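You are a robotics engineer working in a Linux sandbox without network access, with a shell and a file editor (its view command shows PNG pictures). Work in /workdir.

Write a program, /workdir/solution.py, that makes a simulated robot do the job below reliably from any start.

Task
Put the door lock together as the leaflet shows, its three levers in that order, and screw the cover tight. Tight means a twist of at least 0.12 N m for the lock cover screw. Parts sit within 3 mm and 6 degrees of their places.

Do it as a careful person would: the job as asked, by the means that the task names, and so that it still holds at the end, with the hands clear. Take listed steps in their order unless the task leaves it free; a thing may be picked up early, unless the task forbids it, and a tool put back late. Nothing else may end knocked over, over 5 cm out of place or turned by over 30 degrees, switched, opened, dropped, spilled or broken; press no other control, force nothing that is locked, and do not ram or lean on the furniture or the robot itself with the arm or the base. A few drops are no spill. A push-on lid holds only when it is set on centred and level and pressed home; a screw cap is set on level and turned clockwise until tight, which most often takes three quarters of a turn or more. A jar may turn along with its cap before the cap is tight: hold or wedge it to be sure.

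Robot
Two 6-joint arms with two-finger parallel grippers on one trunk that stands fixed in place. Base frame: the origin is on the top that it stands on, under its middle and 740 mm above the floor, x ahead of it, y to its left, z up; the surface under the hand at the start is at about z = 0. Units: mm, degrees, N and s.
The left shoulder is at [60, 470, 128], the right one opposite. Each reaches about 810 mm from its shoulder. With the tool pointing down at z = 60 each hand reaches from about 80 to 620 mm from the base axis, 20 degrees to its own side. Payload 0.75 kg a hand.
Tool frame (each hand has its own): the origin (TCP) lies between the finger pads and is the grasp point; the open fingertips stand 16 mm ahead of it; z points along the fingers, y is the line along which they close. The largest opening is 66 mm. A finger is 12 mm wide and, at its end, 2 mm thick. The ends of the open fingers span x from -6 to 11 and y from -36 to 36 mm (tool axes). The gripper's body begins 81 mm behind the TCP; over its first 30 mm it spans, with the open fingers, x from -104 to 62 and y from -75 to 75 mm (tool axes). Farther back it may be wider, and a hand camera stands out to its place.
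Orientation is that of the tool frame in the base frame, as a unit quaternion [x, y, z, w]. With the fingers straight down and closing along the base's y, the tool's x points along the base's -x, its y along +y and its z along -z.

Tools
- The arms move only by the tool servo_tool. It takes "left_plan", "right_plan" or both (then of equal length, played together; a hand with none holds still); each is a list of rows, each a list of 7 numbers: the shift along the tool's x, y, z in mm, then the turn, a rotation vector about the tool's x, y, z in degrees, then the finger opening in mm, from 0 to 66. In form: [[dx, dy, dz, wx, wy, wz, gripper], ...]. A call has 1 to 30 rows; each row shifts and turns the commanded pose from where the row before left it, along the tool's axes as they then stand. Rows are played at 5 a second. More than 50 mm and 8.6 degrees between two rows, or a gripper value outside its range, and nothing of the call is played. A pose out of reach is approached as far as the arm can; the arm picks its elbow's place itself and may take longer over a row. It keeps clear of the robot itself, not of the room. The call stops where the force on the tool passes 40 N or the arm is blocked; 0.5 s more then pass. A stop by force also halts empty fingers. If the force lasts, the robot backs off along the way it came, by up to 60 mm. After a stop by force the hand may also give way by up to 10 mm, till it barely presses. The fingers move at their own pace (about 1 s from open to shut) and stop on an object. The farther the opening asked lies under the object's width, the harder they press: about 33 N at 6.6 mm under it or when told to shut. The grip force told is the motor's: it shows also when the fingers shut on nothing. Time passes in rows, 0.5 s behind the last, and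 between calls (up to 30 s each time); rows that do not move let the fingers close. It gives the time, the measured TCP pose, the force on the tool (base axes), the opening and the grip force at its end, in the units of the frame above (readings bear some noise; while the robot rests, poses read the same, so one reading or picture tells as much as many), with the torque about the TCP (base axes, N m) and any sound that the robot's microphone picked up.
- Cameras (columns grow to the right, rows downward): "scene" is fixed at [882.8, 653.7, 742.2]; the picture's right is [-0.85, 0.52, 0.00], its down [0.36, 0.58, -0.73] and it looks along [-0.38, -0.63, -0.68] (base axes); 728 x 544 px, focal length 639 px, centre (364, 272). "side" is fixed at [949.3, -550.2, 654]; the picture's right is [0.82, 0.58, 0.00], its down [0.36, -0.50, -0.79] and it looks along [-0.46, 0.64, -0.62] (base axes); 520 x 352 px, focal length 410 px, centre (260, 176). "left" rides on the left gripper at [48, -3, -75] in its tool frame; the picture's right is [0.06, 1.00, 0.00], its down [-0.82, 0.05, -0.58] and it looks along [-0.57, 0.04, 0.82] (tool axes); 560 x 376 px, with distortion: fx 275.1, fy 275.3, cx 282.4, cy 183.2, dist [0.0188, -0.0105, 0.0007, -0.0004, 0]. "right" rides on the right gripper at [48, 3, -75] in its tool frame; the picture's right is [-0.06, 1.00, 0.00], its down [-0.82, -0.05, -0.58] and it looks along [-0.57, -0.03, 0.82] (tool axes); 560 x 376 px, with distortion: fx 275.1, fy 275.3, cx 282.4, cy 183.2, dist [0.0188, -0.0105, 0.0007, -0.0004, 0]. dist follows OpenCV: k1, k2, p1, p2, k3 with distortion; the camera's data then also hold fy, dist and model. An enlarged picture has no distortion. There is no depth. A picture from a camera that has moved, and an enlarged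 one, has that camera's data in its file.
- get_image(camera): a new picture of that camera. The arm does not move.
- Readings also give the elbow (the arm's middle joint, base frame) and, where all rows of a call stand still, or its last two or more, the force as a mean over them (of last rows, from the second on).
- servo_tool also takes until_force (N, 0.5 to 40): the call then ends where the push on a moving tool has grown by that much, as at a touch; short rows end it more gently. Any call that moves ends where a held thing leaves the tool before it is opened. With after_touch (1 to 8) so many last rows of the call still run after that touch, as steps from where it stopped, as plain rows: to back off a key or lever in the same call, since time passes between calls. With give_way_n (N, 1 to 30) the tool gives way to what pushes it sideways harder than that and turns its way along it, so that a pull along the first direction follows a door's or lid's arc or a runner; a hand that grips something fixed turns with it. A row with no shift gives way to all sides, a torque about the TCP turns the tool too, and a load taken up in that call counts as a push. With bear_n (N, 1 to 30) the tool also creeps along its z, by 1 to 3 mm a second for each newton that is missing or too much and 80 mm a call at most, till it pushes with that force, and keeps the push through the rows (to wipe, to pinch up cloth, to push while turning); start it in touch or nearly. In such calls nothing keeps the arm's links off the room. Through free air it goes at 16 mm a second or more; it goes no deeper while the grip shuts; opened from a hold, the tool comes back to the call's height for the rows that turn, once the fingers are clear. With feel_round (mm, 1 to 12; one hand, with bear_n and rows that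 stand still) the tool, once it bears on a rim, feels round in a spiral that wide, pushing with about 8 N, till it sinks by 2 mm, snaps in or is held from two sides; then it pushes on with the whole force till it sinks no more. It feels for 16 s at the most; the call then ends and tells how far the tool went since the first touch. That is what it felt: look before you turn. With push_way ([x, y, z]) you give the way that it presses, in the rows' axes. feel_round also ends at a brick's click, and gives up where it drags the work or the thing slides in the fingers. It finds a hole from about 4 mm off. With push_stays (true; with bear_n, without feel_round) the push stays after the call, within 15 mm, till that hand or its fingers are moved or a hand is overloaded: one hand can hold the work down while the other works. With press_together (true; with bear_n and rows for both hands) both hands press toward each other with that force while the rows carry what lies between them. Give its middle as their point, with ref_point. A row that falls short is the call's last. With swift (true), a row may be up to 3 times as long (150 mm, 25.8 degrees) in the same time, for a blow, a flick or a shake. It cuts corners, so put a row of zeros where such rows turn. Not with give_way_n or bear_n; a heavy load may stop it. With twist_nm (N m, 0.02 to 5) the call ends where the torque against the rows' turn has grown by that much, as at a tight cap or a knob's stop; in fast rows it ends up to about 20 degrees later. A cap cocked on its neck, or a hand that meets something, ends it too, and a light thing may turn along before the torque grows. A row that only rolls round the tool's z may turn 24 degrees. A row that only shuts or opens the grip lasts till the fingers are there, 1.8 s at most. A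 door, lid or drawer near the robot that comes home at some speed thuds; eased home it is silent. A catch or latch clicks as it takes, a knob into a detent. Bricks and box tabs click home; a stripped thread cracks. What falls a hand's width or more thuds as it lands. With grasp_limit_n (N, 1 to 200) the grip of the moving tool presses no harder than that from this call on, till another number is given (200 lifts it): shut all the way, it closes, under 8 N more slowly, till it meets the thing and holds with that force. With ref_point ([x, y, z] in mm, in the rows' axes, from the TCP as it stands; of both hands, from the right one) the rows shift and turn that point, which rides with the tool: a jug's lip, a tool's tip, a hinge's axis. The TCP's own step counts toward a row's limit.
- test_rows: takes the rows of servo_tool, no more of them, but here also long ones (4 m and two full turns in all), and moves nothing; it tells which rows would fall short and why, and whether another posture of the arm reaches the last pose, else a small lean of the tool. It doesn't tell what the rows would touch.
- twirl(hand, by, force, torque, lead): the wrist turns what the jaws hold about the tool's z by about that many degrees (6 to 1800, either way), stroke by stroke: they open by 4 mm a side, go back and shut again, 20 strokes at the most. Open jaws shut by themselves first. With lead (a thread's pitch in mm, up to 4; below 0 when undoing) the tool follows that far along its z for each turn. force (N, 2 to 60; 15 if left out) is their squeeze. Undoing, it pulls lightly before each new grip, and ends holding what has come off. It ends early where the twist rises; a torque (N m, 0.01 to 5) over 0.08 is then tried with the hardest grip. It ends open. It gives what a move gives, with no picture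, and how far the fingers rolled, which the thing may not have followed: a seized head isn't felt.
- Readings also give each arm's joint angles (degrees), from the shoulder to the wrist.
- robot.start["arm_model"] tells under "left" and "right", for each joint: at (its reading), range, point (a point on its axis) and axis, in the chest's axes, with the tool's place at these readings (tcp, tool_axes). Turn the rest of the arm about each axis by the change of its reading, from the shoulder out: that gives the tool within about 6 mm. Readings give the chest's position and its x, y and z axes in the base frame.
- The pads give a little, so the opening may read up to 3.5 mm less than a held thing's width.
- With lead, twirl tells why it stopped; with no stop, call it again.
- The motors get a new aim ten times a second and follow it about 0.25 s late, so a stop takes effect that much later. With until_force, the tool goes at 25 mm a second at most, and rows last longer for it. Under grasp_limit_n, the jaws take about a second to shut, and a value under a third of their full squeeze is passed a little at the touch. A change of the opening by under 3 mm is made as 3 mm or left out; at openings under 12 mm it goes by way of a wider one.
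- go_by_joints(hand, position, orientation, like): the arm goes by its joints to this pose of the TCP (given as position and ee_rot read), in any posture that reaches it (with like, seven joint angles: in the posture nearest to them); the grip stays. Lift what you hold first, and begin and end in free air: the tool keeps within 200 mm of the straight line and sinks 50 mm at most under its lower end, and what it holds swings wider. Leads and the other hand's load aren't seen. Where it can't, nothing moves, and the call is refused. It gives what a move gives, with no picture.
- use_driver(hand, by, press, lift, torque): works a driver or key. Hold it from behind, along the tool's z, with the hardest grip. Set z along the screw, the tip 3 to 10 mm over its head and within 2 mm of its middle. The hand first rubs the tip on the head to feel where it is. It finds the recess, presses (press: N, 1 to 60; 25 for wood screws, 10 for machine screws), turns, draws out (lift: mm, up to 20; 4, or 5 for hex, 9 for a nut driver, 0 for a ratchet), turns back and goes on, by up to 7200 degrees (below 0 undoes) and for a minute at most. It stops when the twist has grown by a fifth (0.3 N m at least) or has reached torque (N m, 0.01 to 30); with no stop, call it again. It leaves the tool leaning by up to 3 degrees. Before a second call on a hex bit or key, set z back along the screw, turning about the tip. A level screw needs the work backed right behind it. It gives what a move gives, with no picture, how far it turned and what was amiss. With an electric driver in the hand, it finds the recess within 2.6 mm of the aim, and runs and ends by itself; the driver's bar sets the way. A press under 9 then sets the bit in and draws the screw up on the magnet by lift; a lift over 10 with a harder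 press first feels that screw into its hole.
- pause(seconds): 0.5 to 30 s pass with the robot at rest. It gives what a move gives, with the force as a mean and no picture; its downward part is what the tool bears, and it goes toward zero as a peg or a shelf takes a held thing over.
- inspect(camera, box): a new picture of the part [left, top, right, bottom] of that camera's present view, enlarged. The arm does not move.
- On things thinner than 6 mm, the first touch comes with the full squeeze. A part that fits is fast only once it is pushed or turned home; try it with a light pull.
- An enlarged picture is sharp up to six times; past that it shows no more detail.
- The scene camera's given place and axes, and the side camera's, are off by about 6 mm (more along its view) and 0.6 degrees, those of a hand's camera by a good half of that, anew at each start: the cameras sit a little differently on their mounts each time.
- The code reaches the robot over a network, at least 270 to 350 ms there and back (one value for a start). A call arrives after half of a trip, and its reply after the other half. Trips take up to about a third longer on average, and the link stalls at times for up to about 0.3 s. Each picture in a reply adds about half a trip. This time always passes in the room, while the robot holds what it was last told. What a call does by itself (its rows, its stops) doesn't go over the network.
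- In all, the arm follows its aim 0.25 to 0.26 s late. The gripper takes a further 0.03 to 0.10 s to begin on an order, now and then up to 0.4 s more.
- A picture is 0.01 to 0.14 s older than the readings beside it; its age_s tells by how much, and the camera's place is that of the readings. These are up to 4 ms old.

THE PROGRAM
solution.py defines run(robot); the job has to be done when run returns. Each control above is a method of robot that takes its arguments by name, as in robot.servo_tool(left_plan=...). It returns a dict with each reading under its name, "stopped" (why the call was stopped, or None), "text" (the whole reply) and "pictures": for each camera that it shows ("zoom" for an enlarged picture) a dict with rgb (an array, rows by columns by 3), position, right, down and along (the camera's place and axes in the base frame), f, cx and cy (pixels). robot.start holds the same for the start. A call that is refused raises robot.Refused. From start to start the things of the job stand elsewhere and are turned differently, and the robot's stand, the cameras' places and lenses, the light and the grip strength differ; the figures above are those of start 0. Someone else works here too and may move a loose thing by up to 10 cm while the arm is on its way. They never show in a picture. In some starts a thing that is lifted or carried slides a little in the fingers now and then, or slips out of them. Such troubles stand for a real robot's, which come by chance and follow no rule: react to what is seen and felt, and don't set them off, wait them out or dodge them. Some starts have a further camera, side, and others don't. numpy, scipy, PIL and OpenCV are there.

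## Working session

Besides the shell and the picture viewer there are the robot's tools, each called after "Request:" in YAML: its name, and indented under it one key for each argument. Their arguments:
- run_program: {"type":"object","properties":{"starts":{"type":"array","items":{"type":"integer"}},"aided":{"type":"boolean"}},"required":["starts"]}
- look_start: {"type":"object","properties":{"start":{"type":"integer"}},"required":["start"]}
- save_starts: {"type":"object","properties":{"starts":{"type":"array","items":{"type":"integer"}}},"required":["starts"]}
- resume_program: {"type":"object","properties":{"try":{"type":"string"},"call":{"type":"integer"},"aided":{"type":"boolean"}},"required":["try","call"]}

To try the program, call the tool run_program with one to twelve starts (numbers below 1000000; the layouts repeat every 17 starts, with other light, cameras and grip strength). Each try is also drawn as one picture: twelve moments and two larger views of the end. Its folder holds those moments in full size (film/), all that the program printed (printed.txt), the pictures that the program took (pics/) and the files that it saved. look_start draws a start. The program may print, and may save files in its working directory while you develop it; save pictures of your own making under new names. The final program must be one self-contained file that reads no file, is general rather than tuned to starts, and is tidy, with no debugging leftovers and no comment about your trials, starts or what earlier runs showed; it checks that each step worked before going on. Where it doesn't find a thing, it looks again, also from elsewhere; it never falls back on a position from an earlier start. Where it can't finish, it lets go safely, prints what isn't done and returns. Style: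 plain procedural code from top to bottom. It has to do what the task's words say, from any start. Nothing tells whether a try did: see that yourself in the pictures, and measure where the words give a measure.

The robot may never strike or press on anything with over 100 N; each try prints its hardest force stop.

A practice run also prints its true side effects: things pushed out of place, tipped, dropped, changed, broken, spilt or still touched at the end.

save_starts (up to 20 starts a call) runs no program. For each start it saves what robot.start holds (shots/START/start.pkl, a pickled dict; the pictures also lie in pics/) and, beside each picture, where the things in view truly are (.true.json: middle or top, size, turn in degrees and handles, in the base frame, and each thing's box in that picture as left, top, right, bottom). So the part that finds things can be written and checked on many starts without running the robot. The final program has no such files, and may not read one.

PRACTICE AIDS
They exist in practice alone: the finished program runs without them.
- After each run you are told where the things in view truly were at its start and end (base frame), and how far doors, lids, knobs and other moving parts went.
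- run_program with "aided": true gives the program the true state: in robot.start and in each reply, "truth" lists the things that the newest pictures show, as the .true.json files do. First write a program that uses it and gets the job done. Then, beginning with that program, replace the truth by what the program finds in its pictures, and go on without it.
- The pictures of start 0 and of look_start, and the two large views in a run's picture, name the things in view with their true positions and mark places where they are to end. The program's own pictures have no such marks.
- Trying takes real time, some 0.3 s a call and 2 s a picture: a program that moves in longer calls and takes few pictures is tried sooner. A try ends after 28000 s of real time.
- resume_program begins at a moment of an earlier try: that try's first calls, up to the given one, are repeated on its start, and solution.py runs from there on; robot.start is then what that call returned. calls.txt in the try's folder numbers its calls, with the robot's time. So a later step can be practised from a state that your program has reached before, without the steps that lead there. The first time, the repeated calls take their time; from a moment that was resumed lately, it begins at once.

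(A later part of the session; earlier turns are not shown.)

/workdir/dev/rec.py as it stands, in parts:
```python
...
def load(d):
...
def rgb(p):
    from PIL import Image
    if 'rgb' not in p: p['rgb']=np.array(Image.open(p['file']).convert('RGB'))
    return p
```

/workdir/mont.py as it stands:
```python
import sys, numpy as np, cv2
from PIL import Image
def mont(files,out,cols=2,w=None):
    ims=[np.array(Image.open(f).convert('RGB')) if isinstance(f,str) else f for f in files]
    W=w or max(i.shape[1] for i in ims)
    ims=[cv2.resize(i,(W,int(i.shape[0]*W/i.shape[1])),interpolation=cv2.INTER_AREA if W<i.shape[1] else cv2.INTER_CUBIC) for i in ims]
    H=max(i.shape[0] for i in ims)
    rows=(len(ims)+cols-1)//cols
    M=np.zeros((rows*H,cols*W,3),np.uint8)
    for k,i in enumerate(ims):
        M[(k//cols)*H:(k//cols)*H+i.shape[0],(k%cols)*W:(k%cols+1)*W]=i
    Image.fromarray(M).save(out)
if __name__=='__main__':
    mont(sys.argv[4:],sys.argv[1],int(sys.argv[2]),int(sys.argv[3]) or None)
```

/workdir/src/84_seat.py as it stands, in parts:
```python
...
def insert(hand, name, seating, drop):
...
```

```bash
cd /workdir && cat src/72_find.py src/75_paths.py src/78_locate.py src/83_regrasp.py dev/x.py dev/rec.py dev/load.py
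```

```text
# ---------------------------------------------------------------- finding things

SURE, LIKELY = 0.68, {"leaflet": 0.5, "parts board": 0.36, "tool board": 0.36, "case": 0.45, "driver": 0.45}
HEIGHTS = {"case": 25, "parts board": 9, "tool board": 9, "leaflet": 0, "driver": 105}


def lying(name, point, attitude, yaw):
    """A thing in this attitude with its middle over the point."""
    if name in HEIGHTS:
        return shift(*point[:2], 12 * (name == "driver")) @ rz(yaw)
    return shift(*point) @ rz(yaw) @ attitude @ shift(*-MIDDLES[name])


def known_parts(name):
    return [(MODELS[other], place(other)) for other in things() if other not in FURNITURE[:3] and name not in chain(other)]


def riders_of(name, T):
    return [(MODELS[other], T @ state[other]) for other in things() if carrier[other] == name]


def over_case(point):
    return "case" in state and bool((np.abs(apply(inv(place("case")), point)[:2]) < (95, 70)).all())


def spots(name, view, middle, reach):
    """Places within reach of middle that look most like the thing, the best first."""
    if name == "leaflet":
        return [np.array([middle[0], y, 0]) for y in (0, 80, -80, 160, -160)]
    middle, grain = np.r_[middle[:2], HEIGHTS.get(name, 13)], float(np.clip(SIZES[name] / 20, 1.2, 6))
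    flat = flatten(view, middle, reach + SIZES[name], grain, known_parts(name))
    poses = [lying(name, middle, ATTITUDES[name][0][0], yaw) for yaw in range(0, 360, 20 if name in SCREWS else 10)]
    found = sweep(flat, name, poses, reach, 40, False)
    points = [(score, shift(*apply(T, MIDDLES[name])[:2], middle[2])) for score, T in found]
    points = [T[:3, 3] for _, T in distinct(points, 10 if SIZES[name] < 16 else 6, 8 + 0.3 * SIZES[name], 1)]
    higher = [on_plane(view, project(view, point), 36) for point in points]
    return [high if name not in HEIGHTS and over_case(high) else low for low, high in zip(points, higher)]


def height_of(name, T):
    """How far a thing at T is above the bench or the furniture."""
    return room(MODELS[name], T, [(MODELS[other], place(other), radius_of(other)) for other in FURNITURE[:3] if other in state])


def rested(name, T, eye):
    """T slid down the line of sight until the thing rests."""
    ray = unit(apply(T, MIDDLES[name]) - eye)
    T = shift(*ray * (60 - corners_of(name, T)[:, 2].min()) / ray[2]) @ T
    for _ in range(9):
        T = shift(*ray * height_of(name, T)) @ T
    return T


def rated(name, view, T, spread, prior):
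    """Fit a thing from T: its score, pose and information."""
    share, length, T, info = fit_thing(name, T, view, prior, spread, neighbours(name, T), T)
    boundless = dict(view, blinds=[], centre=view["centre"] + 5000, size=view["size"] + 10000)
    whole = edge_geometry(MODELS[name], T, boundless, showing(MODELS[name], T, boundless, riders_of(name, T)))[3].sum()
    score = share * (0.4 + 0.6 * painted(name, T, view)) * min(1, 0.3 + length / max(whole, 1))
    if SIZES[name] < 16:
        score -= 0.12 * over_case(T[:3, 3]) + any(apart(MODELS[name], T, *other, 0) < -2.5 for other in known_parts(name))
    return score, T, info


def first_spread(name, resting):
    if name in HEIGHTS:
        return np.array((25, 25, 0.2, 0.05, 0.05, 8) if name in FURNITURE else (8, 8, 2, 3, 3, 15))
    return np.array((8, 8, 1 if resting else 5, 15, 15, 15))


def search(name, view, point, attitudes):
    """The best fit of a thing near the point, in any of these attitudes and at any turn."""
    size, eye = SIZES[name], view["pose"][:3, 3]
    grain, reach = float(np.clip(size / 36, 0.45, 3.5)), min(8 + 0.35 * size, 45)
    flat = flatten(view, point, 1.15 * size + reach, grain, known_parts(name))
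    yaws = np.arange(76, 105, 4) if name == "leaflet" else np.arange(0, 360, max(np.degrees(3 * grain / size), 4))
    poses = [lying(name, point, attitude, yaw) for attitude in attitudes for yaw in yaws]
    loose, firm = (np.diag(1.0 / first_spread(name, resting) ** 2) for resting in (False, True))
    starts = [T if name in HEIGHTS else rested(name, T, eye) for _, T in sweep(flat, name, poses, reach, 14 if name in SCREWS else 6)]
    best = max((rated(name, view, T, 2 * grain, loose) for T in starts), key=lambda item: item[0])
    resting = best if name in HEIGHTS else rated(name, view, rested(name, best[1], eye), grain, firm)
    return resting if resting[0] > best[0] - 0.08 else best


def find_with(name, camera, middle, reach):
    """Look for a thing around middle with one camera, and enter it if it is there."""
    size, results = SIZES[name], []
    wide = zoom(camera, np.r_[middle[:2], HEIGHTS.get(name, 13)] + fence(reach, reach, 0), size if name == "leaflet" else size / 2)
    points = [point for point in spots(name, wide, middle, reach)
              if not any(norm(point[:2] - other[:2]) < 12 for other in now["mistaken"].get(name, []))]
    for point in points:
        view = wide if name == "leaflet" else zoom(camera, point, 14 + 1.35 * size)
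        results.append((*search(name, view, point, ATTITUDES[name][0]), view, point))
        if results[-1][0] > SURE:
            break
    results.sort(key=lambda item: -item[0])
    for *_, view, point in results[:3]:
        if len(ATTITUDES[name]) > 1 and max(item[0] for item in results) < SURE:
            results.append((*search(name, view, point, ATTITUDES[name][1]), view, point))
    score, T, info, view, _ = max(results, key=lambda item: item[0], default=(0,) * 5)
    if score < LIKELY.get(name, 0.55):
        return False
    enter(name, view, T, info)
    return True


def enter(name, view, T, info):
    believe(name, T, first_spread(name, abs(height_of(name, T)) < 1.5))
    accept(name, view, T, info)


def zones_for(name):
    """The middles of the bench's quarters, the one where the thing is expected first."""
    if name == "leaflet":
        return [np.array([180, 0, 0])]
    side = 0 if name == "case" else 1 if name in ("tool board", "driver", "cover", *SCREWS) else -1
    return [np.array([475, y, 0]) for y in sorted((-270, 0, 300), key=lambda y: abs(y - 280 * side))]


def fixed_cameras():
    return [camera for camera in now["lenses"] if camera not in HANDS]


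def find_from_afar(name, zones):
    return any(find_with(name, camera, middle, 190) for middle in zones for camera in fixed_cameras())
# ---------------------------------------------------------------- keeping clear


def load_of(hand):
    return next((name for name in things() if carrier[name] == hand), None)


def surroundings(*left_out):
    """The placed models of everything that does not ride on a hand."""
    return [(MODELS[name], place(name), radius_of(name)) for name in things()
            if name not in left_out and carrier[name] not in HANDS]


def room(model, T, scene, far=30.0):
    """The gap between a placed model and the bench or anything in the scene."""
    corners = apply(T, model["corners"])
    low, high = corners.min(0), corners.max(0)
    far = min(far, low[2])
    for other, pose, radius in scene:
        if (pose[:3, 3] + radius + max(far, 0) > low).all() and (pose[:3, 3] - radius - max(far, 0) < high).all():
            far = apart(model, T, other, pose, far)
    return far


def arm_room(hand, q):
    """The gap between the arm's links and the leaflet, the one thing tall enough to meet them."""
    if "leaflet" not in state:
        return 100.0
    elbow, wrist, fingertips = links(hand, q)
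    knots = [shoulder[hand][:3, 3], elbow[:3, 3], wrist[:3, 3], apply(fingertips, (0, 0, -150))]
    points = apply(inv(place("leaflet")), np.vstack([np.linspace(a, b, 16) for a, b in zip(knots, knots[1:])]))
    edges = MODELS["leaflet"]["points"][::2]
    return np.sqrt(((points[:, None] - edges) ** 2).sum(2).min()) - 40


def strain(hand, T):
    """0 for a pose that the arm holds with ease, rising to 1 at the limits of its reach and joints."""
    q = solve(hand, T) - state[hand][:6]
    margin = np.minimum(q - LIMITS[0], LIMITS[1] - q).min(-1)
    return np.nan_to_num(np.max([0 * margin, (58 - q[..., 2]) / 32, 1 - margin / 12, (32 - q[..., 4]) / 18], axis=0), nan=9)


def raised(q, degrees):
    return q + np.array([0, -1, 0.2, 0, 0.8, 0]) * degrees


def travel(hand, T, width=None):
    """Go to T by the joints, as high above the things as it takes."""
    goal = readings_for(hand, T)
    scene, load = surroundings(), load_of(hand)
    model = gripper(round(max(width or opening[hand], width_of(hand))))

    def free(q):
        pose = links(hand, q + joint_errors(hand, q))[2]
        least = room(model, pose, scene)
        return room(MODELS[load], pose @ state[load], scene, least) if load else least

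    needed, best = min(free(joints[hand]) - 1, free(goal) - 1, 20), None
    for lift in (0, 4, 8, 14, 22, 32):
        knots = [joints[hand], raised(joints[hand], lift), raised(goal, lift), goal] if lift else [joints[hand], goal]
        path = [q for a, b in zip(knots, knots[1:]) for q in joint_path(hand, a, b)]
        least = min(map(free, path))
        if best is None or least > best[0]:
            best = least, path
        if least >= needed:
            break
    play(hand, best[1], width)


def park(hand):
    T = shift(330, 560 * np.sign(shoulder[hand][1, 3]), 200) @ DOWN
    if not near(tip(hand), T, 30, 15):
        travel(hand, T)


def make_way_for(hand):
    park(HANDS[hand == "left"])


def nearer_hand(point):
    return min(HANDS, key=lambda hand: norm(point[:2] - shoulder[hand][:2, 3]))


def facing_pose(hand, point, lean, roll):
    """The hand at the point, leaning outward from its shoulder and rolled about its own axis."""
    return shift(*point) @ rz(heading(point - shoulder[hand][:3, 3])) @ ry(-lean) @ rz(roll) @ DOWN


def lookout(hand, point, distance, roll=0.0):
    """A free pose from which the hand's camera sees the point between the open fingers, from about that far."""
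    scene, choices = surroundings(), []
    for farther, lean, rolled in itertools.product((0, 30, 70, 120), range(0, 50, 8), (0, -40, 40, 180)):
        sight = apply(shift(*state[hand + " camera"][:3, 3]) @ ry(-20), (0, 0, distance + farther))
        T = facing_pose(hand, point, lean, roll + rolled) @ shift(*-sight)
        cost = strain(hand, T)
        if cost < 0.8:
            choices.append((cost + lean / 40 + farther / 40 + abs(rolled) / 60, T))
    for _, T in sorted(choices, key=lambda item: item[0]):
        if room(gripper(66), T, scene) >= 24 and arm_room(hand, readings_for(hand, T)) > 5:
            return T
    raise Trouble("the %s hand finds no place to look from" % hand)
# ---------------------------------------------------------------- looking until a thing is found


def look_over(point, distance=230):
    """Bring the nearer hand's camera over a point."""
    hand = nearer_hand(point)
    make_way_for(hand)
    travel(hand, lookout(hand, point, distance), None if load_of(hand) else 66)
    return hand


def find_from_close_by(name, point, reach):
    try:
        hand = look_over(np.r_[point[:2], 15], 330 if name in FURNITURE else 230)
    except Trouble:
        return False
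    return find_with(name, hand, point, reach)


def comb(name, zones):
    return any(find_from_close_by(name, zone + (x, y, 0), 110) for zone in zones for x in (-70, 80) for y in (-85, 85))


def locate(name):
    """Find a thing that is unknown or was missed: around its last place, then all over the bench, from afar and from close by."""
    if name in state and name not in now["missed"]:
        return
    last, zones = now["missed"].pop(name, None), zones_for(name)
    if name not in FURNITURE:
        forget(name)
    if last is not None:
        if find_from_close_by(name, last, 125):
            return
        now["mistaken"].setdefault(name, []).append(last)
    for hand in HANDS:
        park(hand)
    if not find_from_afar(name, zones if last is None else [last] + zones) and not comb(name, zones):
        now["missed"][name], now["mistaken"][name] = zones[0] if last is None else last, []
        raise Trouble("the %s is nowhere to be seen" % name)


def survey():
    """Calibrate the hands' cameras and learn where everything lies; what stays hidden is sought again when its turn comes."""
    for hand in HANDS:
        park(hand)
        calibrate_fingers(hand)
    for name in FURNITURE:
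        find_from_afar(name, zones_for(name))
    loose = ["driver", "cover", *LEVERS[::-1], "dead bolt", "latch", "follower", "spring", *SCREWS]
    for name in loose:
        find_from_afar(name, zones_for(name)[:1])
    for name in ("tool board", "case", "parts board"):
        locate(name)
        look_at(look_over(place(name)[:3, 3] + 20 * UP), name, 0.36)
    for name in loose:
        if name in SCREWS and name in state and not look_at(look_over(place(name)[:3, 3]), name, 0.55, adrift(name, 3, 10)):
            forget(name)
        if name not in state:
            comb(name, zones_for(name)[:1])
# ---------------------------------------------------------------- putting a thing down to take it anew

YAWS = np.array(around(rz))
# Pairs of an attitude in which a thing may be let go on the bench, and the one in which it then comes to rest.
TOPPLES = [(rx(roll), rx(0)) for roll in (0, -20, 20, -40, 40, -55, 55)] + [(ry(pitch), rx(0)) for pitch in (-20, 20, -68, 68)]
RESTS = {
    "follower": TOPPLES[:3] + [(rx(side * roll), rx(side * 90)) for side in (-1, 1) for roll in (90, 105)],
    "spring": [(T, T) for T in around(rx, 10)], "cover": TOPPLES[:1],
    "driver": [(rx(98) @ T, rx(98) @ T) for T in around(rz)],
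    **dict.fromkeys(["latch", "dead bolt", *LEVERS], TOPPLES),
    **dict.fromkeys(SCREWS, [(rx(tilt) @ T, rx(76) @ T) for T in around(rz, 10) for tilt in (56, 76, 110)])}
TOLL = 3.0


def gaps_on_bench(points, names):
    """How far these points, given as complex numbers, are from the footprints of the named things."""
    free = np.ones((700, 500), np.uint8)
    for name in names:
        cv2.fillConvexPoly(free, cv2.convexHull((corners_of(name)[:, :2] / 2 + (0, 350)).round().astype(np.int32)), 0)
    gaps = 2 * cv2.distanceTransform(free, cv2.DIST_L2, 5)
    return gaps[(points.imag / 2 + 350).round().astype(int).clip(0, 699), (points.real / 2).round().astype(int).clip(0, 499)]


def free_spot(hand, name):
    """A bare place on the bench or a board, near the thing, where the hand can lean in any direction."""
    points = (np.arange(280, 571, 10)[:, None] + 1j * np.arange(-500, 501, 10)).ravel()
    others = [other for other in things() if other != name and carrier[other] not in HANDS]
    tall = [other for other in others if corners_of(other)[:, 2].max() > 40]
    costs = ((SIZES[name] + 30 - gaps_on_bench(points, others)).clip(0) * 8 + (150 - gaps_on_bench(points, tall)).clip(0)
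             + np.abs(np.abs(points - complex(*shoulder[hand][:2, 3])) - 360) + 0.2 * np.abs(points - complex(*place(name)[:2, 3])))
    return shift(points[costs.argmin()].real, points[costs.argmin()].imag, 0)


def on_bench(name, attitude):
    T = attitude @ shift(*-MIDDLES[name])
    return shift(0, 0, -corners_of(name, T)[:, 2].min()) @ T


def spot_costs(hand, name, spot, attitude, grips, widths):
    """The cost, by yaw and grip, of holding a thing on the spot; and by grip, how high it has to be for the fingers' sake."""
    tips = on_bench(name, attitude) @ grips
    drops = (0.8 - tips[:, 2, 3] + 5 * np.abs(tips[:, 2, 0]) + (widths / 2 + 5) * np.abs(tips[:, 2, 1])).clip(0)
    costs, good = np.full((len(YAWS), len(grips)), np.inf), (slant(tips) < 7) & (drops < 7)
    costs[:, good] = effort(hand, spot @ YAWS[:, None] @ tips[good])
    return costs, drops


def put_costs(hand, name, spot, later, grips, widths):
    """The cost, by way of resting, yaw and grip, of putting a thing down and taking it again; and the drops."""
    poses, spans, extra = GRIPS[name]
    useful, rows = np.isfinite(later), []
    for attitude, rest in RESTS[name]:
        costs, drops = spot_costs(hand, name, spot, attitude, grips, widths)
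        if np.isfinite(costs).any():
            again, lifts = spot_costs(hand, name, spot, rest, poses[useful], spans[useful])
            costs += (again + (extra + later)[useful] + np.where(lifts > 0, np.inf, 0)).min(1, initial=np.inf)[:, None]
        rows.append((costs + TOLL + drops / 3 + norm(gap(attitude, rest)) / 40, drops))
    return tuple(map(np.array, zip(*rows)))


def detour_costs(hand, name, spot, later):
    """What each grip costs afterwards, if the thing may be put down once more on its way."""
    return np.minimum(later, put_costs(hand, name, spot, later, *GRIPS[name][:2])[0].min((0, 1)))


def put_plan(hand, name, spot, later):
    """The cost and pose of the best way to put down a thing as it lies in the fingers."""
    grip, scene = inv(state[name]), surroundings(name)
    costs, drops = (table[..., 0] for table in put_costs(hand, name, spot, later, grip[None], np.array([width_of(hand)])))
    for way, yaw in zip(*np.unravel_index(np.argsort(costs, axis=None)[:40], costs.shape)):
        T = shift(0, 0, drops[way] + 0.5) @ spot @ YAWS[yaw] @ on_bench(name, RESTS[name][way][0])
        if costs[way, yaw] < np.inf and room(gripper(width_of(hand) + 6), shift(0, 0, 4) @ T @ grip, scene) > 3:
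            return costs[way, yaw], T
    return np.inf, None


def put_down(hand, name, T):
    """Set the held thing on the bench at T, and see where it comes to rest."""
    goal = T @ inv(state[name])
    travel(hand, shift(0, 0, 25) @ goal)
    glide(hand, shift(0, 0, 3) @ goal, 8)
    settle(hand, goal, 5, 1, 3, free=False)
    let_go(hand, width_of(hand) + 8)
    now["missed"][name] = place(name)[:3, 3]
"""Development only: the source pieces plus logging helpers, for experiments run as solution.py."""
import sys; sys.path.insert(0,'/workdir/dev')
from load import *
import time,pickle,traceback
LOG=None
def log(*a):
    global LOG
    if LOG is None: LOG=open('log.txt','w')
    print('%6.1f'%(now['reading']['time_s'] if 'reading' in now else 0),*[np.round(x,2) if isinstance(x,(float,np.ndarray)) else x for x in a],file=LOG,flush=True)
NAMES={'rim lock case':'case','latch bolt':'latch','latch spring':'spring','spindle follower':'follower','dead bolt':'dead bolt','brass lock lever':'brass lever','blued lock lever':'blued lever','copper lock lever':'copper lever','lock cover':'cover','lock leaflet':'leaflet','short screwdriver':'driver','lock cover board':'tool board','lock parts board':'parts board','lock cover screw':'screw'}
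def flat_of(T): return np.r_[T[:3,3],heading(T[:3,0]),angle(T[:3,2],UP)]
shots=[0]
def snap(view,names,tag=''):
    im=draw(view,[(MODELS[n],place(n)) for n in names if n in state],1)
    shots[0]+=1; cv2.putText(im,'%d %s'%(shots[0],tag),(4,16),0,.5,(255,255,0),1); Image.fromarray(im).save('v%03d.jpg'%shots[0],quality=88)
_accept=accept; __all__=None; del __all__
def accept(name,view,T,info):
    step=gap(place(name),T); s=_accept(name,view,T,info)
    log('  saw',name,view['camera'],'step',step,'surprise %.0f'%s,'support %.2f'%support(MODELS[name],place(name),view,neighbours(name))[0]); return s
import load as _l; _l.accept=accept
def seed(robot):
    """Park, calibrate, and take the furniture from the truth."""
    wake(robot)
    for h in HANDS: park(h); calibrate_fingers(h)
    truth=list(robot.start['truth'])
    for cam in robot.start['pictures']:
        if cam not in HANDS: truth+=[t for t in robot.get_image(camera=cam)['truth'] if t['name'] not in [u['name'] for u in truth]]
    for t in truth:
        if NAMES.get(t['name']) in FURNITURE: believe(NAMES[t['name']],truth_pose(t),(2,2,.2,.05,.05,1))
        if NAMES.get(t['name'])=='driver': believe('driver',shift(*t['centre'][:2],12)@rz(t['yaw']+95),(5,5,2,2,2,5))
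    for cam in robot.start['pictures']:
        if cam in HANDS: continue
        for n in FURNITURE[:3]:
            if n in state: observe(n,zoom(cam,corners_of(n),20),.35)
    return truth
def tell(h,tag=''):
    r=now['reading']; log(tag,h,tip(h)[:3,3],'F',np.array(r[h+'_contact_force']),'M',np.array(r[h+'_wrist_torque']),'w',r[h+'_gripper_width'],r[h+'_grasp_force'],r['stopped'])
def traced(fn,fmt):
    """Replace a source function by one that logs its result."""
    f=getattr(_l,fn)
    def g(*a,**k):
        r=f(*a,**k); fmt(r,*a,**k); return r
    setattr(_l,fn,g); globals()[fn]=g
traced('search',lambda r,name,view,point,att: log('    search',name,view['camera'],point[:2].round(),len(att),'score %.2f'%r[0],flat_of(r[1])))
def tile(view,name,tag=''):
    im=cv2.resize(draw(view,[(MODELS[name],place(name))],2,crop=30),(280,210),interpolation=cv2.INTER_AREA); cv2.putText(im,tag,(3,12),0,.4,(255,255,0),1); return im
def wrapped(fn,before=None,after=None):
    f=getattr(_l,fn)
    def g(*a,**k):
        if before: before(*a,**k)
        try: r=f(*a,**k)
        except Trouble as e: log('!!',fn,e); raise
        if after: after(r,*a,**k)
        return r
    setattr(_l,fn,g); globals()[fn]=g
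TILES=[]
def keep(view,names,tag='',size=(400,270)):
    im=draw(view,[(MODELS[n],place(n)) for n in names if n in state],1) if 0 else view['rgb'].copy()
    for i,n in enumerate(names):
        if n in state: im=draw(view,[(MODELS[n],place(n))],1,neighbours(n),im)
    shots[0]+=1; cv2.putText(im,'%d %s'%(shots[0],tag),(4,18),0,.65,(255,255,0),2); Image.fromarray(im).save('v%03d.jpg'%shots[0],quality=85); return shots[0]
def _obs(r,name,view,*a,**k):
    n=keep(view,[name],name+(' ok' if r else ' NO')); log('  observe #%d'%n,name,view['camera'],r,'' if r else 'share %.2f len %d'%tuple(now['last'][:2]))
wrapped('match',after=lambda r,*a,**k: now.__setitem__('last',r))
wrapped('observe',after=_obs)
wrapped('enter',after=lambda r,name,view,*a: log('ENTER #%d'%keep(view,[name],'enter '+name),name,view['camera'],flat_of(place(name))))
_calls=[0]
wrapped('send',after=lambda r,*a,**k: _calls.__setitem__(0,_calls[0]+1))
wrapped('settle',before=lambda *a,**k: now.__setitem__('c0',_calls[0]),after=lambda r,hand,T,*a,**k: log('  settle',r,'calls',_calls[0]-now['c0'],gap(tip(hand),T)))
wrapped('grasp',after=lambda r,hand,*a: tell(hand,'  grasp'))
wrapped('best_grip',after=lambda r,hand,name,T,*a,**k: log('best_grip',hand,name,r,'lean %.0f'%angle((T@GRIPS[name][0][r[1]])[:3,2],-UP),GRIPS[name][0][r[1]][:3,3]))
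def seat_err(name):
    return min((gap(SEATS[name]@a,inv(place(BASES[name]))@place(name)) for a in ALIKE.get(name,[np.eye(4)])),key=lambda g:norm(g[3:]))
def _play(r,hand,path,*a,**k):
    if now.get('insink') and load_of(hand): log('     sink',now['insink'],seat_err(now['insink']),'F',np.array(r[hand+'_contact_force']))
wrapped('play',after=_play)
wrapped('sink',before=lambda hand,*a: now.__setitem__('insink',load_of(hand)),after=lambda r,*a: now.pop('insink'))
wrapped('slide_case',after=lambda r,step,pivot: log('   drag step',step[[0,1,5]],'case',flat_of(place('case'))[[0,1,3]],'F',np.array(now['reading'][now['hand']+'_contact_force'])))
wrapped('drag_case',before=lambda hand,handle,k,w,route: (now.__setitem__('hand',hand),log('DRAG',hand,handle,flat_of(place('case'))[[0,1,3]],'->',flat_of(route[-1])[[0,1,3]],len(route))),after=lambda r,*a: log('DRAGGED',flat_of(place('case'))[[0,1,3]]))
wrapped('seat_plan',after=lambda r,hand,name,*a: log('seat_plan',name,'cost %.2f drop %.1f lean %.0f'%(r[0],r[2],angle((r[1]@inv(state[name]))[:3,2],-UP))))
wrapped('put_plan',after=lambda r,hand,name,*a: log('put_plan',name,'cost %.2f'%r[0],r[1] is not None and flat_of(r[1])))
wrapped('put_down',before=lambda hand,name,T: log('PUT DOWN',name,flat_of(T)))
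wrapped('look_at_seat',after=lambda r,hand,name: log('  at seat',name,seat_err(name)))
wrapped('review',after=lambda r,hand,name: log('REVIEW',name,seated(name),seat_err(name)))
wrapped('locate',before=lambda name: (name not in state or name in now['missed']) and log('LOCATE',name,now['missed'].get(name)))
for _n in ('fit_part','recover','survey'): wrapped(_n)
TABLES=('state','slots','carrier','shoulder','joints','opening','command','bias','doubt')
def checkpoint(tag):
    n=now['robot'].n
    pickle.dump(({k:v for k,v in now.items() if k!='robot'},{t:getattr(_l,t) for t in TABLES},n),open('cp_%s.pkl'%tag.replace(' ','_'),'wb')); log('CHECKPOINT',tag,'call',n,'cpu %.0f'%time.process_time())
def restore(robot,run,tag):
    a,b,n=pickle.load(open('/workdir/runs/%s/cp_%s.pkl'%(run,tag),'rb')); now.update(a,robot=robot); robot.n=n
    for t in TABLES: getattr(_l,t).update(b[t])
"""Development only: records all calls of a try, and loads them again with their pictures."""
import pickle,glob,os,time
import numpy as np
class Rec:
    def __init__(s,robot):
        s._r=robot; s.start=robot.start; s.Refused=robot.Refused; s._f=open('log.pkl','wb'); s._put('start',{},robot.start); s.tag=None; s.n=0
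    def _put(s,name,k,r):
        r=dict(r); r['pictures']={c:{a:b for a,b in p.items() if a!='rgb'} for c,p in r.get('pictures',{}).items()}
        pickle.dump((name,k,r,getattr(s,'tag',None) if name!='start' else None),s._f); s._f.flush()
    def __getattr__(s,name):
        if name.startswith('_'): raise AttributeError(name)
        def call(**k):
            s.n+=1; r=getattr(s._r,name)(**k); s._put(name,k,r); return r
        return call
def load(d):
    L=[]
    with open(d+'/log.pkl','rb') as f:
        while True:
            try: L.append(pickle.load(f))
            except (EOFError,pickle.UnpicklingError): break
    files=sorted(glob.glob(d+'/pics/*.png'),key=lambda f:int(os.path.basename(f).split('_')[0]))
    for n,k,r,t in L:
        for c,p in r['pictures'].items():
            f=[x for x in files if x.endswith('_'+c+'.png')]
            if f: p['file']=f[0]; files.remove(f[0])
    return L
def rgb(p):
    from PIL import Image
    if 'rgb' not in p: p['rgb']=np.array(Image.open(p['file']).convert('RGB'))
    return p
"""Development only: runs the source pieces in one namespace."""
import glob,sys
sys.path.insert(0,'/workdir/dev'); sys.path.insert(0,'/workdir')
for _f in sorted(glob.glob('/workdir/src/*.py')): exec(compile(open(_f).read(),_f,'exec'))
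from PIL import Image
from mont import mont
import rec
np.set_printoptions(precision=2,suppress=True,linewidth=170)
def draw(view,items,k=1,others=(),im=None,crop=None):
    im=cv2.resize(view['rgb'],None,fx=k,fy=k,interpolation=cv2.INTER_CUBIC) if im is None else im
    allp=[]
    for n,(m,T) in enumerate(items):
        s=showing(m,T,view,others); px=(project(view,apply(T,m['points'][s]))+.5)*k-.5; allp.append(px)
        for p in px: cv2.circle(im,(int(p[0]*16),int(p[1]*16)),10,[(255,0,0),(0,255,0),(0,255,255),(255,0,255)][n%4],-1,cv2.LINE_AA,4)
    if crop and len(np.vstack(allp)):
        p=np.vstack(allp); c=(p.min(0)+p.max(0))/2; s=max((p.max(0)-p.min(0))*[1,1.33])/2+crop
        im=cv2.getRectSubPix(im,(int(2*s),int(1.5*s)),tuple(map(float,c)))
    return im
def ortho(view,T,z,xr,yr,k,grid=10):
    xs=np.arange(xr[0],xr[1],1/k); ys=np.arange(yr[1],yr[0],-1/k); X,Y=np.meshgrid(xs,ys)
    px=project(view,apply(T,np.stack([X,Y,0*X+z],-1))).astype(np.float32)
    im=cv2.remap(view['rgb'],px[...,0],px[...,1],cv2.INTER_CUBIC)
    im=(255*(im/255.)**.7).astype(np.uint8)
    for x in np.arange(np.ceil(xr[0]/grid)*grid,xr[1],grid):
        cv2.putText(im,'%d'%x,(int((x-xr[0])*k)-8,12),0,.4,(255,0,0),1)
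        for y in np.arange(np.ceil(yr[0]/grid)*grid,yr[1],grid):
            cv2.drawMarker(im,(int(round((x-xr[0])*k)),int(round((yr[1]-y)*k))),(255,0,0),0,5,1)
    for y in np.arange(np.ceil(yr[0]/grid)*grid,yr[1],grid): cv2.putText(im,'%d'%y,(0,int((yr[1]-y)*k)+4),0,.4,(255,0,0),1)
    return im
def truth_pose(t): return shift(t['centre'][0],t['centre'][1],0)@rz(t['yaw'])
```

```bash
cd /workdir && ls runs/017_start0 | head -20; ls runs/017_start0/v*.jpg | wc -l; grep -n -e 'observe #6[0-9]' -e 'observe #7' -e 'observe #8[0-9]' -e 'observe #15[0-9]' runs/017_start0/log.txt | cut -c1-110
```

```text
calls.txt
cp_cover.pkl
cp_survey.pkl
film
film.png
log.pkl
log.txt
pics
printed.txt
solution.py
v001.jpg
v002.jpg
v003.jpg
v004.jpg
v005.jpg
v006.jpg
v007.jpg
v008.jpg
v009.jpg
v010.jpg
155
230: 268.9   observe #60 first screw left True 
233: 273.9   observe #61 first screw left True 
235: 273.9   observe #62 case left True 
237: 273.9   observe #63 cover left True 
238: 273.9   observe #64 cover scene False share 0.47 len 446
239: 273.9   observe #65 first screw scene False share 0.00 len 0
241: 273.9   observe #66 cover side True 
242: 273.9   observe #67 first screw side False share 0.92 len 112
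245: 277.7   observe #68 first screw left True 
247: 277.7   observe #69 case left True 
249: 277.7   observe #70 cover left True 
250: 277.7   observe #71 cover scene False share 0.46 len 300
251: 277.7   observe #72 first screw scene False share 0.00 len 0
253: 277.7   observe #73 cover side True 
254: 277.7   observe #74 first screw side False share 0.96 len 114
266: 296.3   observe #75 first screw left True 
268: 296.3   observe #76 case left True 
270: 296.3   observe #77 cover left True 
271: 296.3   observe #78 cover scene False share 0.45 len 297
272: 296.3   observe #79 first screw scene False share 0.00 len 0
274: 296.3   observe #80 cover side True 
275: 296.3   observe #81 first screw side False share 0.60 len 101
278: 300.0   observe #82 first screw left True 
280: 300.0   observe #83 case left True 
282: 300.0   observe #84 cover left True 
283: 300.0   observe #85 cover scene False share 0.42 len 331
284: 300.0   observe #86 first screw scene False share 0.00 len 0
286: 300.0   observe #87 cover side True 
287: 300.0   observe #88 first screw side False share 0.32 len 98
298: 319.8   observe #89 first screw left True 
449: 463.4   observe #150 case left True 
451: 463.4   observe #151 cover left True 
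452: 463.4   observe #152 cover scene False share 0.41 len 323
453: 463.4   observe #153 first screw scene False share 0.00 len 0
455: 463.4   observe #154 cover side True 
457: 463.4   observe #155 first screw side True 
```

```bash
cd /workdir/runs/017_start0 && python ../../mont.py /tmp/m.jpg 3 560 v058.jpg v059.jpg v060.jpg v061.jpg v068.jpg v070.jpg v074.jpg v075.jpg v081.jpg v082.jpg v089.jpg v095.jpg
```

```text
(no output)
```

View /tmp/m.jpg

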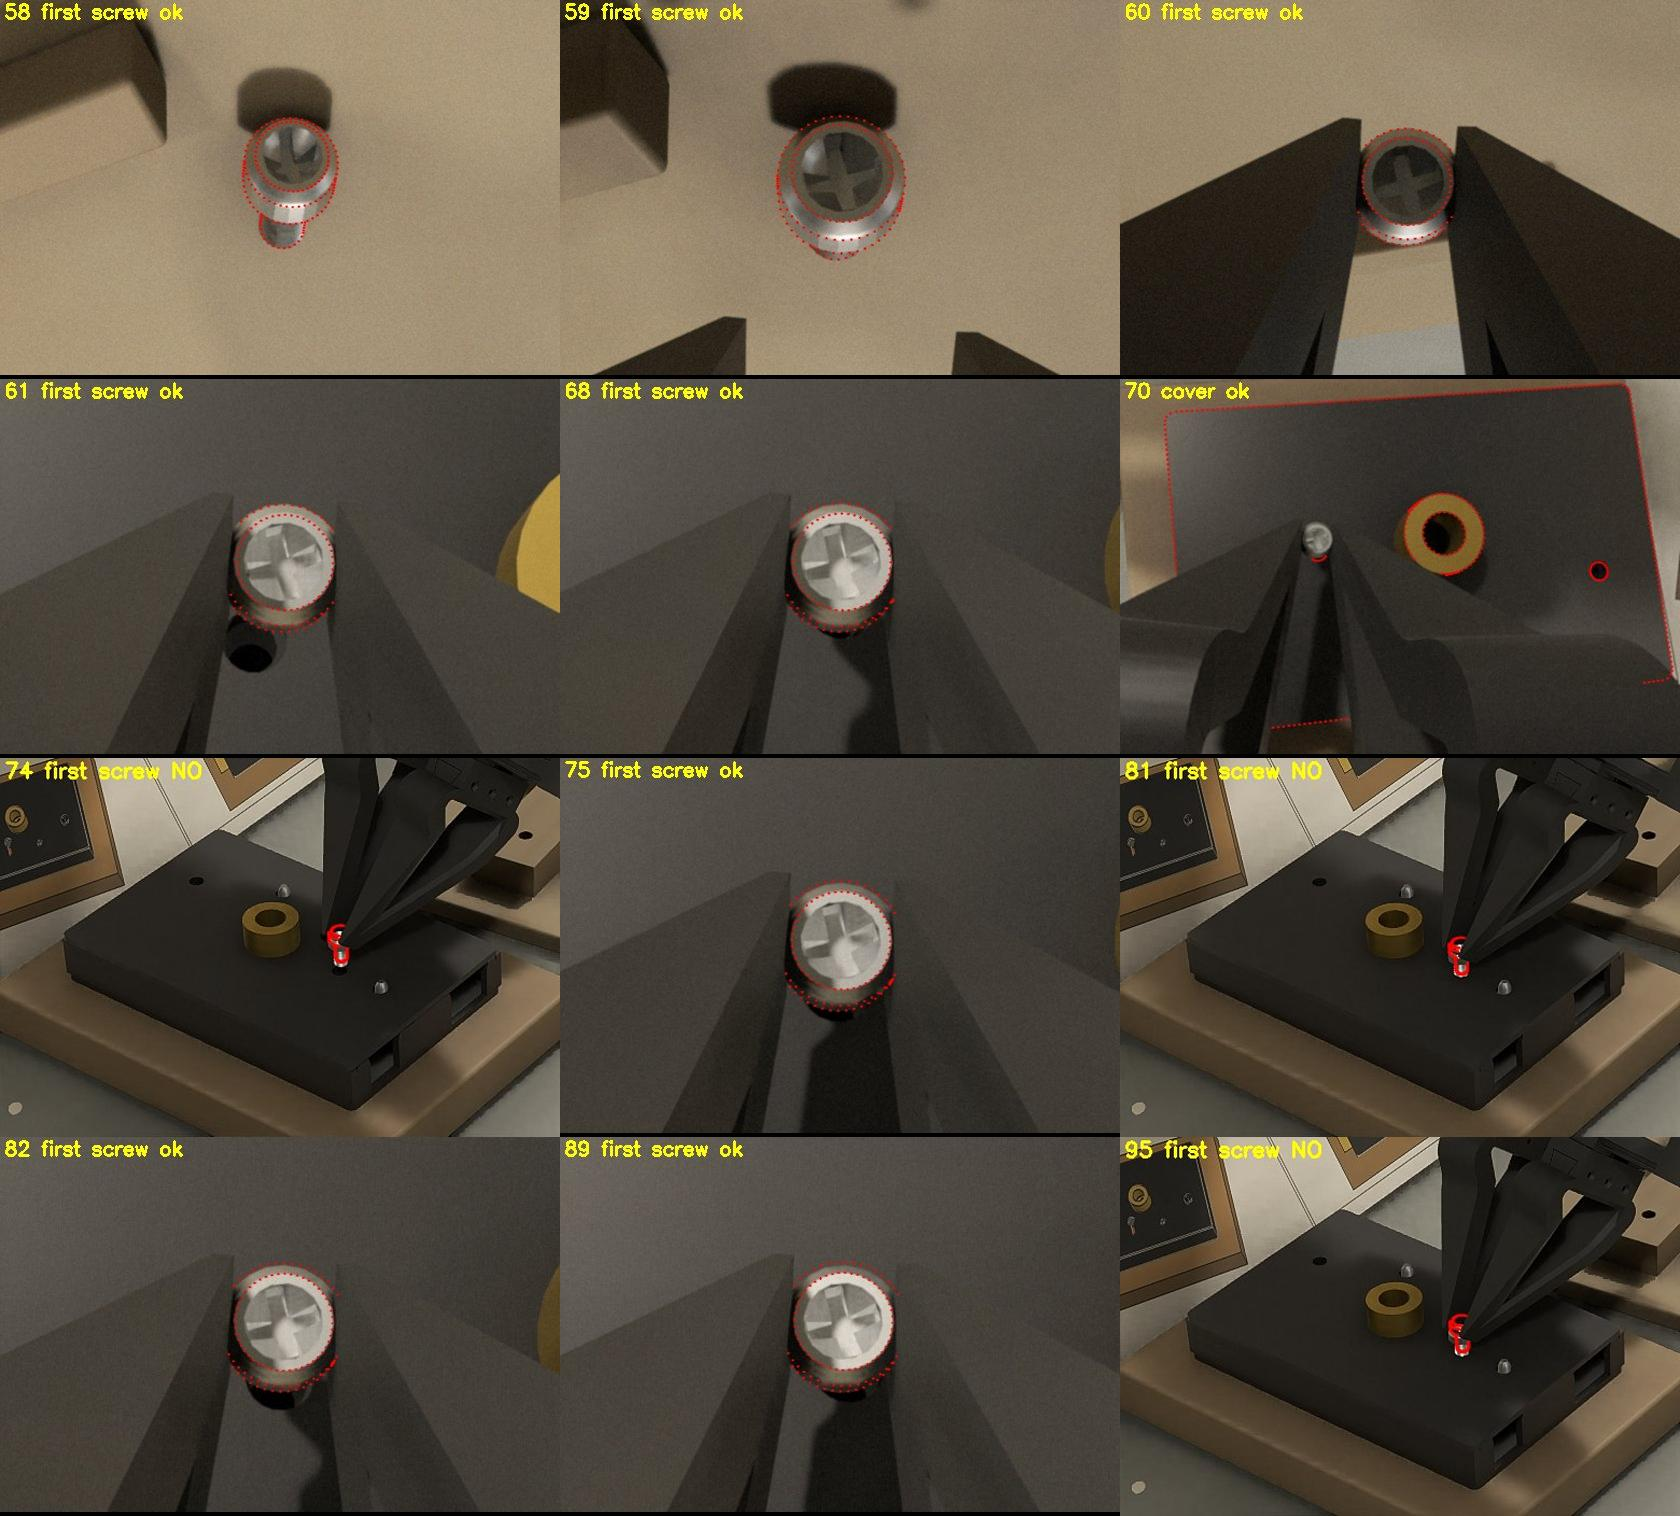

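```bash
cd /workdir && cat > /tmp/a.py <<'E'
import sys; sys.path.insert(0,'/workdir/dev')
import rec, numpy as np, cv2
from PIL import Image
L=rec.load('runs/017_start0')
ims=[]
for i,(n,k,r,t) in enumerate(L):
    if n=='inspect' and k['camera']=='side' and 270<r.get('time_s',L[i-1][2].get('time_s',0) or 0)+0<470 or (n=='inspect' and k['camera']=='side' and i>150 and i<400):
        p=rec.rgb(r['pictures']['zoom']); ims.append((i,p['rgb']))
print([(i,a.shape) for i,a in ims])
out=[]
for i,a in ims[:14]:
    c=a[130:240,270:380]; c=cv2.resize((255*(c/255.)**.7).astype(np.uint8),None,fx=3,fy=3,interpolation=cv2.INTER_CUBIC); cv2.putText(c,str(i),(4,18),0,.6,(255,255,0),2); out.append(c)
while len(out)%5: out.append(0*out[0])
Image.fromarray(np.vstack([np.hstack(out[i:i+5]) for i in range(0,len(out),5)])).save('/tmp/m.jpg')
for i,(n,k,r,t) in enumerate(L):
    if r.get('stopped'): print(i,r['text'][:900])
E
python /tmp/a.py
```

```text
[(162, (352, 520, 3)), (204, (352, 520, 3)), (209, (352, 520, 3)), (226, (352, 520, 3)), (231, (352, 520, 3)), (249, (352, 520, 3)), (254, (352, 520, 3)), (271, (352, 520, 3)), (276, (352, 520, 3)), (293, (352, 520, 3)), (298, (352, 520, 3)), (319, (352, 520, 3)), (358, (352, 520, 3)), (363, (352, 520, 3)), (398, (352, 520, 3)), (399, (352, 520, 3))]
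373 time_s: 478.2
left_position: [418.1, 92.4, 67.0]
left_ee_rot: [-0.645, 0.686, -0.211, -0.263]
left_contact_force: [0.1, -0.1, 0.0]
left_wrist_torque: [0.05, -0.05, 0.03]
left_gripper_width: 0.0
left_grasp_force: 24.2
left_joint angles: [33.8, 27.3, 0.0, 91.9, 46.8, 51.9, 93.3]
left_elbow: [218.0, 363.9, 367.1]
right_position: [335.9, -551.8, 217.2]
right_ee_rot: [0.026, 0.999, 0.014, 0.016]
right_contact_force: [-0.6, -0.1, -0.1]
right_wrist_torque: [0.0, 0.01, 0.03]
right_gripper_width: 66.0
right_grasp_force: 0.0
right_joint angles: [-18.0, -14.3, 0.0, 107.5, 2.2, 85.5, -15.3]
right_elbow: [43.9, -465.0, 432.9]
left joints allow a turn about the tool's z of: [260.0, -80.0]
chest position: [-0.1, 0.1, 127.9]
chest axes: [[1.0, 0.0, 0.0], [0.0, 1.0, 0.0], [0.0, 0.0, 1.0]]
stopped in row 1 (left hand): the held thing left the tool; the commanded pose is now the measured one
```

View /tmp/m.jpg

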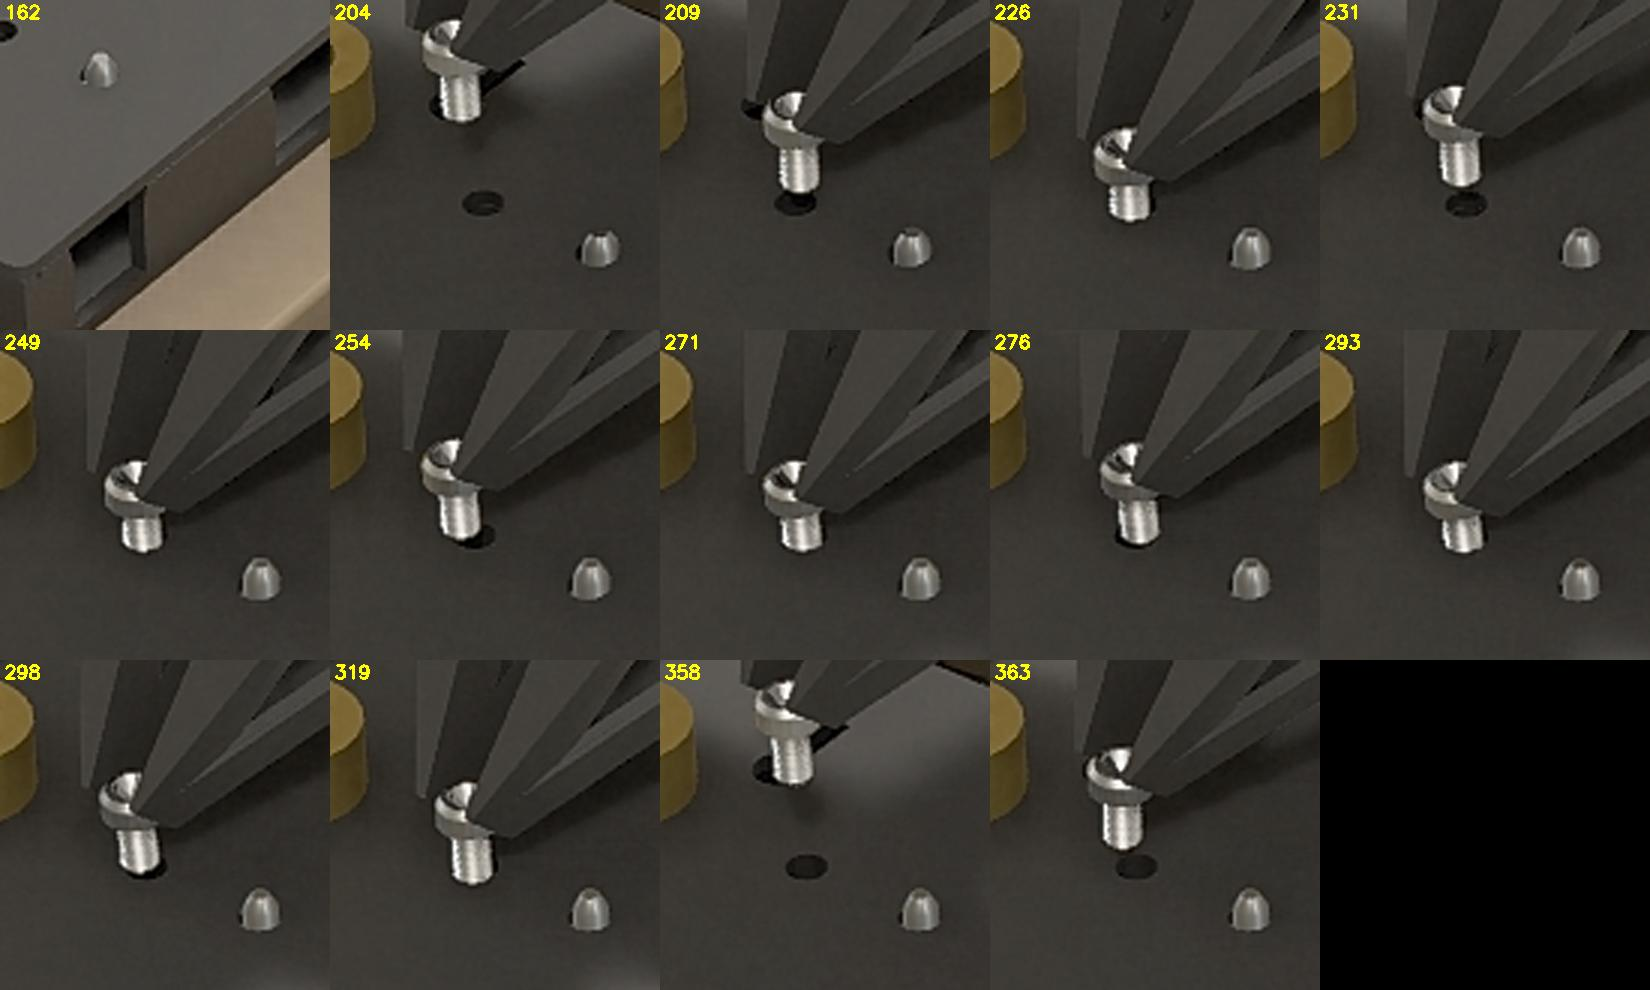

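```bash
cd /workdir && cat > /tmp/a.py <<'E'
import sys; sys.path.insert(0,'/workdir/dev')
import rec, numpy as np, cv2
from PIL import Image
L=rec.load('runs/017_start0')
out=[]
for i in range(370,400):
    n,k,r,t=L[i]
    print(i,n,k.get('camera'),k.get('box'),list(r['pictures']),r.get('left_position'),r.get('left_gripper_width'),[ (x['name'],x.get('centre')) for x in r.get('truth',[]) if 'screw' in x['name'] and 'driver' not in x['name']])
    for c,p in r['pictures'].items():
        if len(out)<6 : a=cv2.resize(rec.rgb(p)['rgb'],(560,376)); cv2.putText(a,'%d %s'%(i,c),(4,18),0,.6,(255,255,0),2); out.append(a)
Image.fromarray(np.vstack([np.hstack(out[i:i+3]) for i in range(0,len(out),3)])).save('/tmp/m.jpg')
E
python /tmp/a.py | cut -c1-200; ls runs/017_start0/film
```

```text
370 servo_tool None None [] [415.7, 90.7, 73.0] 7.8 [('lock cover screw', [411.0, 78.0, 57.0]), ('lock cover screw', [458.0, 172.0, 4.0])]
371 servo_tool None None [] [416.5, 91.5, 67.3] 7.8 [('lock cover screw', [411.0, 79.0, 51.0]), ('lock cover screw', [458.0, 172.0, 4.0])]
372 servo_tool None None [] [416.1, 90.1, 67.0] 7.8 [('lock cover screw', [411.0, 78.0, 51.0]), ('lock cover screw', [458.0, 172.0, 4.0])]
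373 servo_tool None None [] [418.1, 92.4, 67.0] 0.0 [('lock cover screw', [411.0, 76.0, 48.0]), ('lock cover screw', [458.0, 172.0, 4.0])]
374 servo_tool None None [] [418.1, 92.4, 67.1] 0.0 [('lock cover screw', [411.0, 76.0, 48.0]), ('lock cover screw', [458.0, 172.0, 4.0])]
375 servo_tool None None [] [418.2, 92.7, 66.9] 5.9 [('lock cover screw', [411.0, 76.0, 48.0]), ('lock cover screw', [458.0, 172.0, 4.0])]
376 servo_tool None None [] [418.2, 93.0, 107.3] 5.9 [('lock cover screw', [411.0, 76.0, 48.0]), ('lock cover screw', [458.0, 172.0, 4.0])]
377 servo_tool None None [] [395.2, 98.9, 151.0] 66.0 [('lock cover screw', [411.0, 76.0, 48.0]), ('lock cover screw', [458.0, 172.0, 4.0])]
378 inspect left [50, 0, 497, 300] ['zoom'] None None [('lock cover screw', [411.0, 76.0, 48.0]), ('lock cover screw', [458.0, 172.0, 4.0])]
379 inspect left [99, 86, 192, 148] ['zoom'] None None [('lock cover screw', [411.0, 76.0, 48.0]), ('lock cover screw', [458.0, 172.0, 4.0])]
380 inspect left [59, 55, 153, 117] ['zoom'] None None [('lock cover screw', [411.0, 76.0, 48.0]), ('lock cover screw', [458.0, 172.0, 4.0])]
381 inspect left [71, 79, 165, 142] ['zoom'] None None [('lock cover screw', [411.0, 76.0, 48.0]), ('lock cover screw', [458.0, 172.0, 4.0])]
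382 inspect left [114, 98, 207, 160] ['zoom'] None None [('lock cover screw', [411.0, 76.0, 48.0]), ('lock cover screw', [458.0, 172.0, 4.0])]
383 inspect left [189, 157, 282, 220] ['zoom'] None None [('lock cover screw', [411.0, 76.0, 48.0]), ('lock cover screw', [458.0, 172.0, 4.0])]
384 inspect left [84, 68, 177, 130] ['zoom'] None None [('lock cover screw', [411.0, 76.0, 48.0]), ('lock cover screw', [458.0, 172.0, 4.0])]
385 inspect left [203, 180, 297, 243] ['zoom'] None None [('lock cover screw', [411.0, 76.0, 48.0]), ('lock cover screw', [458.0, 172.0, 4.0])]
386 servo_tool None None [] [339.0, 558.0, 217.5] 66.0 [('lock cover screw', [411.0, 76.0, 48.0]), ('lock cover screw', [458.0, 172.0, 4.0])]
387 inspect scene [264, 196, 597, 444] ['zoom'] None None [('lock cover screw', [411.0, 76.0, 48.0]), ('lock cover screw', [458.0, 172.0, 4.0])]
388 inspect scene [431, 278, 553, 369] ['zoom'] None None [('lock cover screw', [411.0, 76.0, 48.0]), ('lock cover screw', [458.0, 172.0, 4.0])]
389 inspect scene [298, 235, 419, 326] ['zoom'] None None [('lock cover screw', [411.0, 76.0, 48.0]), ('lock cover screw', [458.0, 172.0, 4.0])]
390 inspect scene [373, 207, 494, 298] ['zoom'] None None [('lock cover screw', [411.0, 76.0, 48.0]), ('lock cover screw', [458.0, 172.0, 4.0])]
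391 inspect scene [351, 262, 473, 352] ['zoom'] None None [('lock cover screw', [411.0, 76.0, 48.0]), ('lock cover screw', [458.0, 172.0, 4.0])]
392 inspect scene [308, 205, 429, 295] ['zoom'] None None [('lock cover screw', [411.0, 76.0, 48.0]), ('lock cover screw', [458.0, 172.0, 4.0])]
393 inspect scene [335, 243, 456, 333] ['zoom'] None None [('lock cover screw', [411.0, 76.0, 48.0]), ('lock cover screw', [458.0, 172.0, 4.0])]
394 inspect scene [387, 274, 509, 365] ['zoom'] None None [('lock cover screw', [411.0, 76.0, 48.0]), ('lock cover screw', [458.0, 172.0, 4.0])]
395 inspect scene [416, 261, 537, 352] ['zoom'] None None [('lock cover screw', [411.0, 76.0, 48.0]), ('lock cover screw', [458.0, 172.0, 4.0])]
396 inspect scene [404, 267, 525, 357] ['zoom'] None None [('lock cover screw', [411.0, 76.0, 48.0]), ('lock cover screw', [458.0, 172.0, 4.0])]
397 inspect scene [352, 372, 474, 462] ['zoom'] None None [('lock cover screw', [411.0, 76.0, 48.0]), ('lock cover screw', [458.0, 172.0, 4.0])]
398 inspect side [118, 116, 332, 260] ['zoom'] None None [('lock cover screw', [411.0, 76.0, 48.0]), ('lock cover screw', [458.0, 172.0, 4.0])]
399 inspect side [158, 151, 245, 210] ['zoom'] None None [('lock cover screw', [411.0, 76.0, 48.0]), ('lock cover screw', [458.0, 172.0, 4.0])]
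00_0s.png
01_35s.png
02_72s.png
03_127s.png
04_178s.png
05_249s.png
06_341s.png
07_474s.png
08_651s.png
09_763s.png
10_893s.png
11_1006s.png
```

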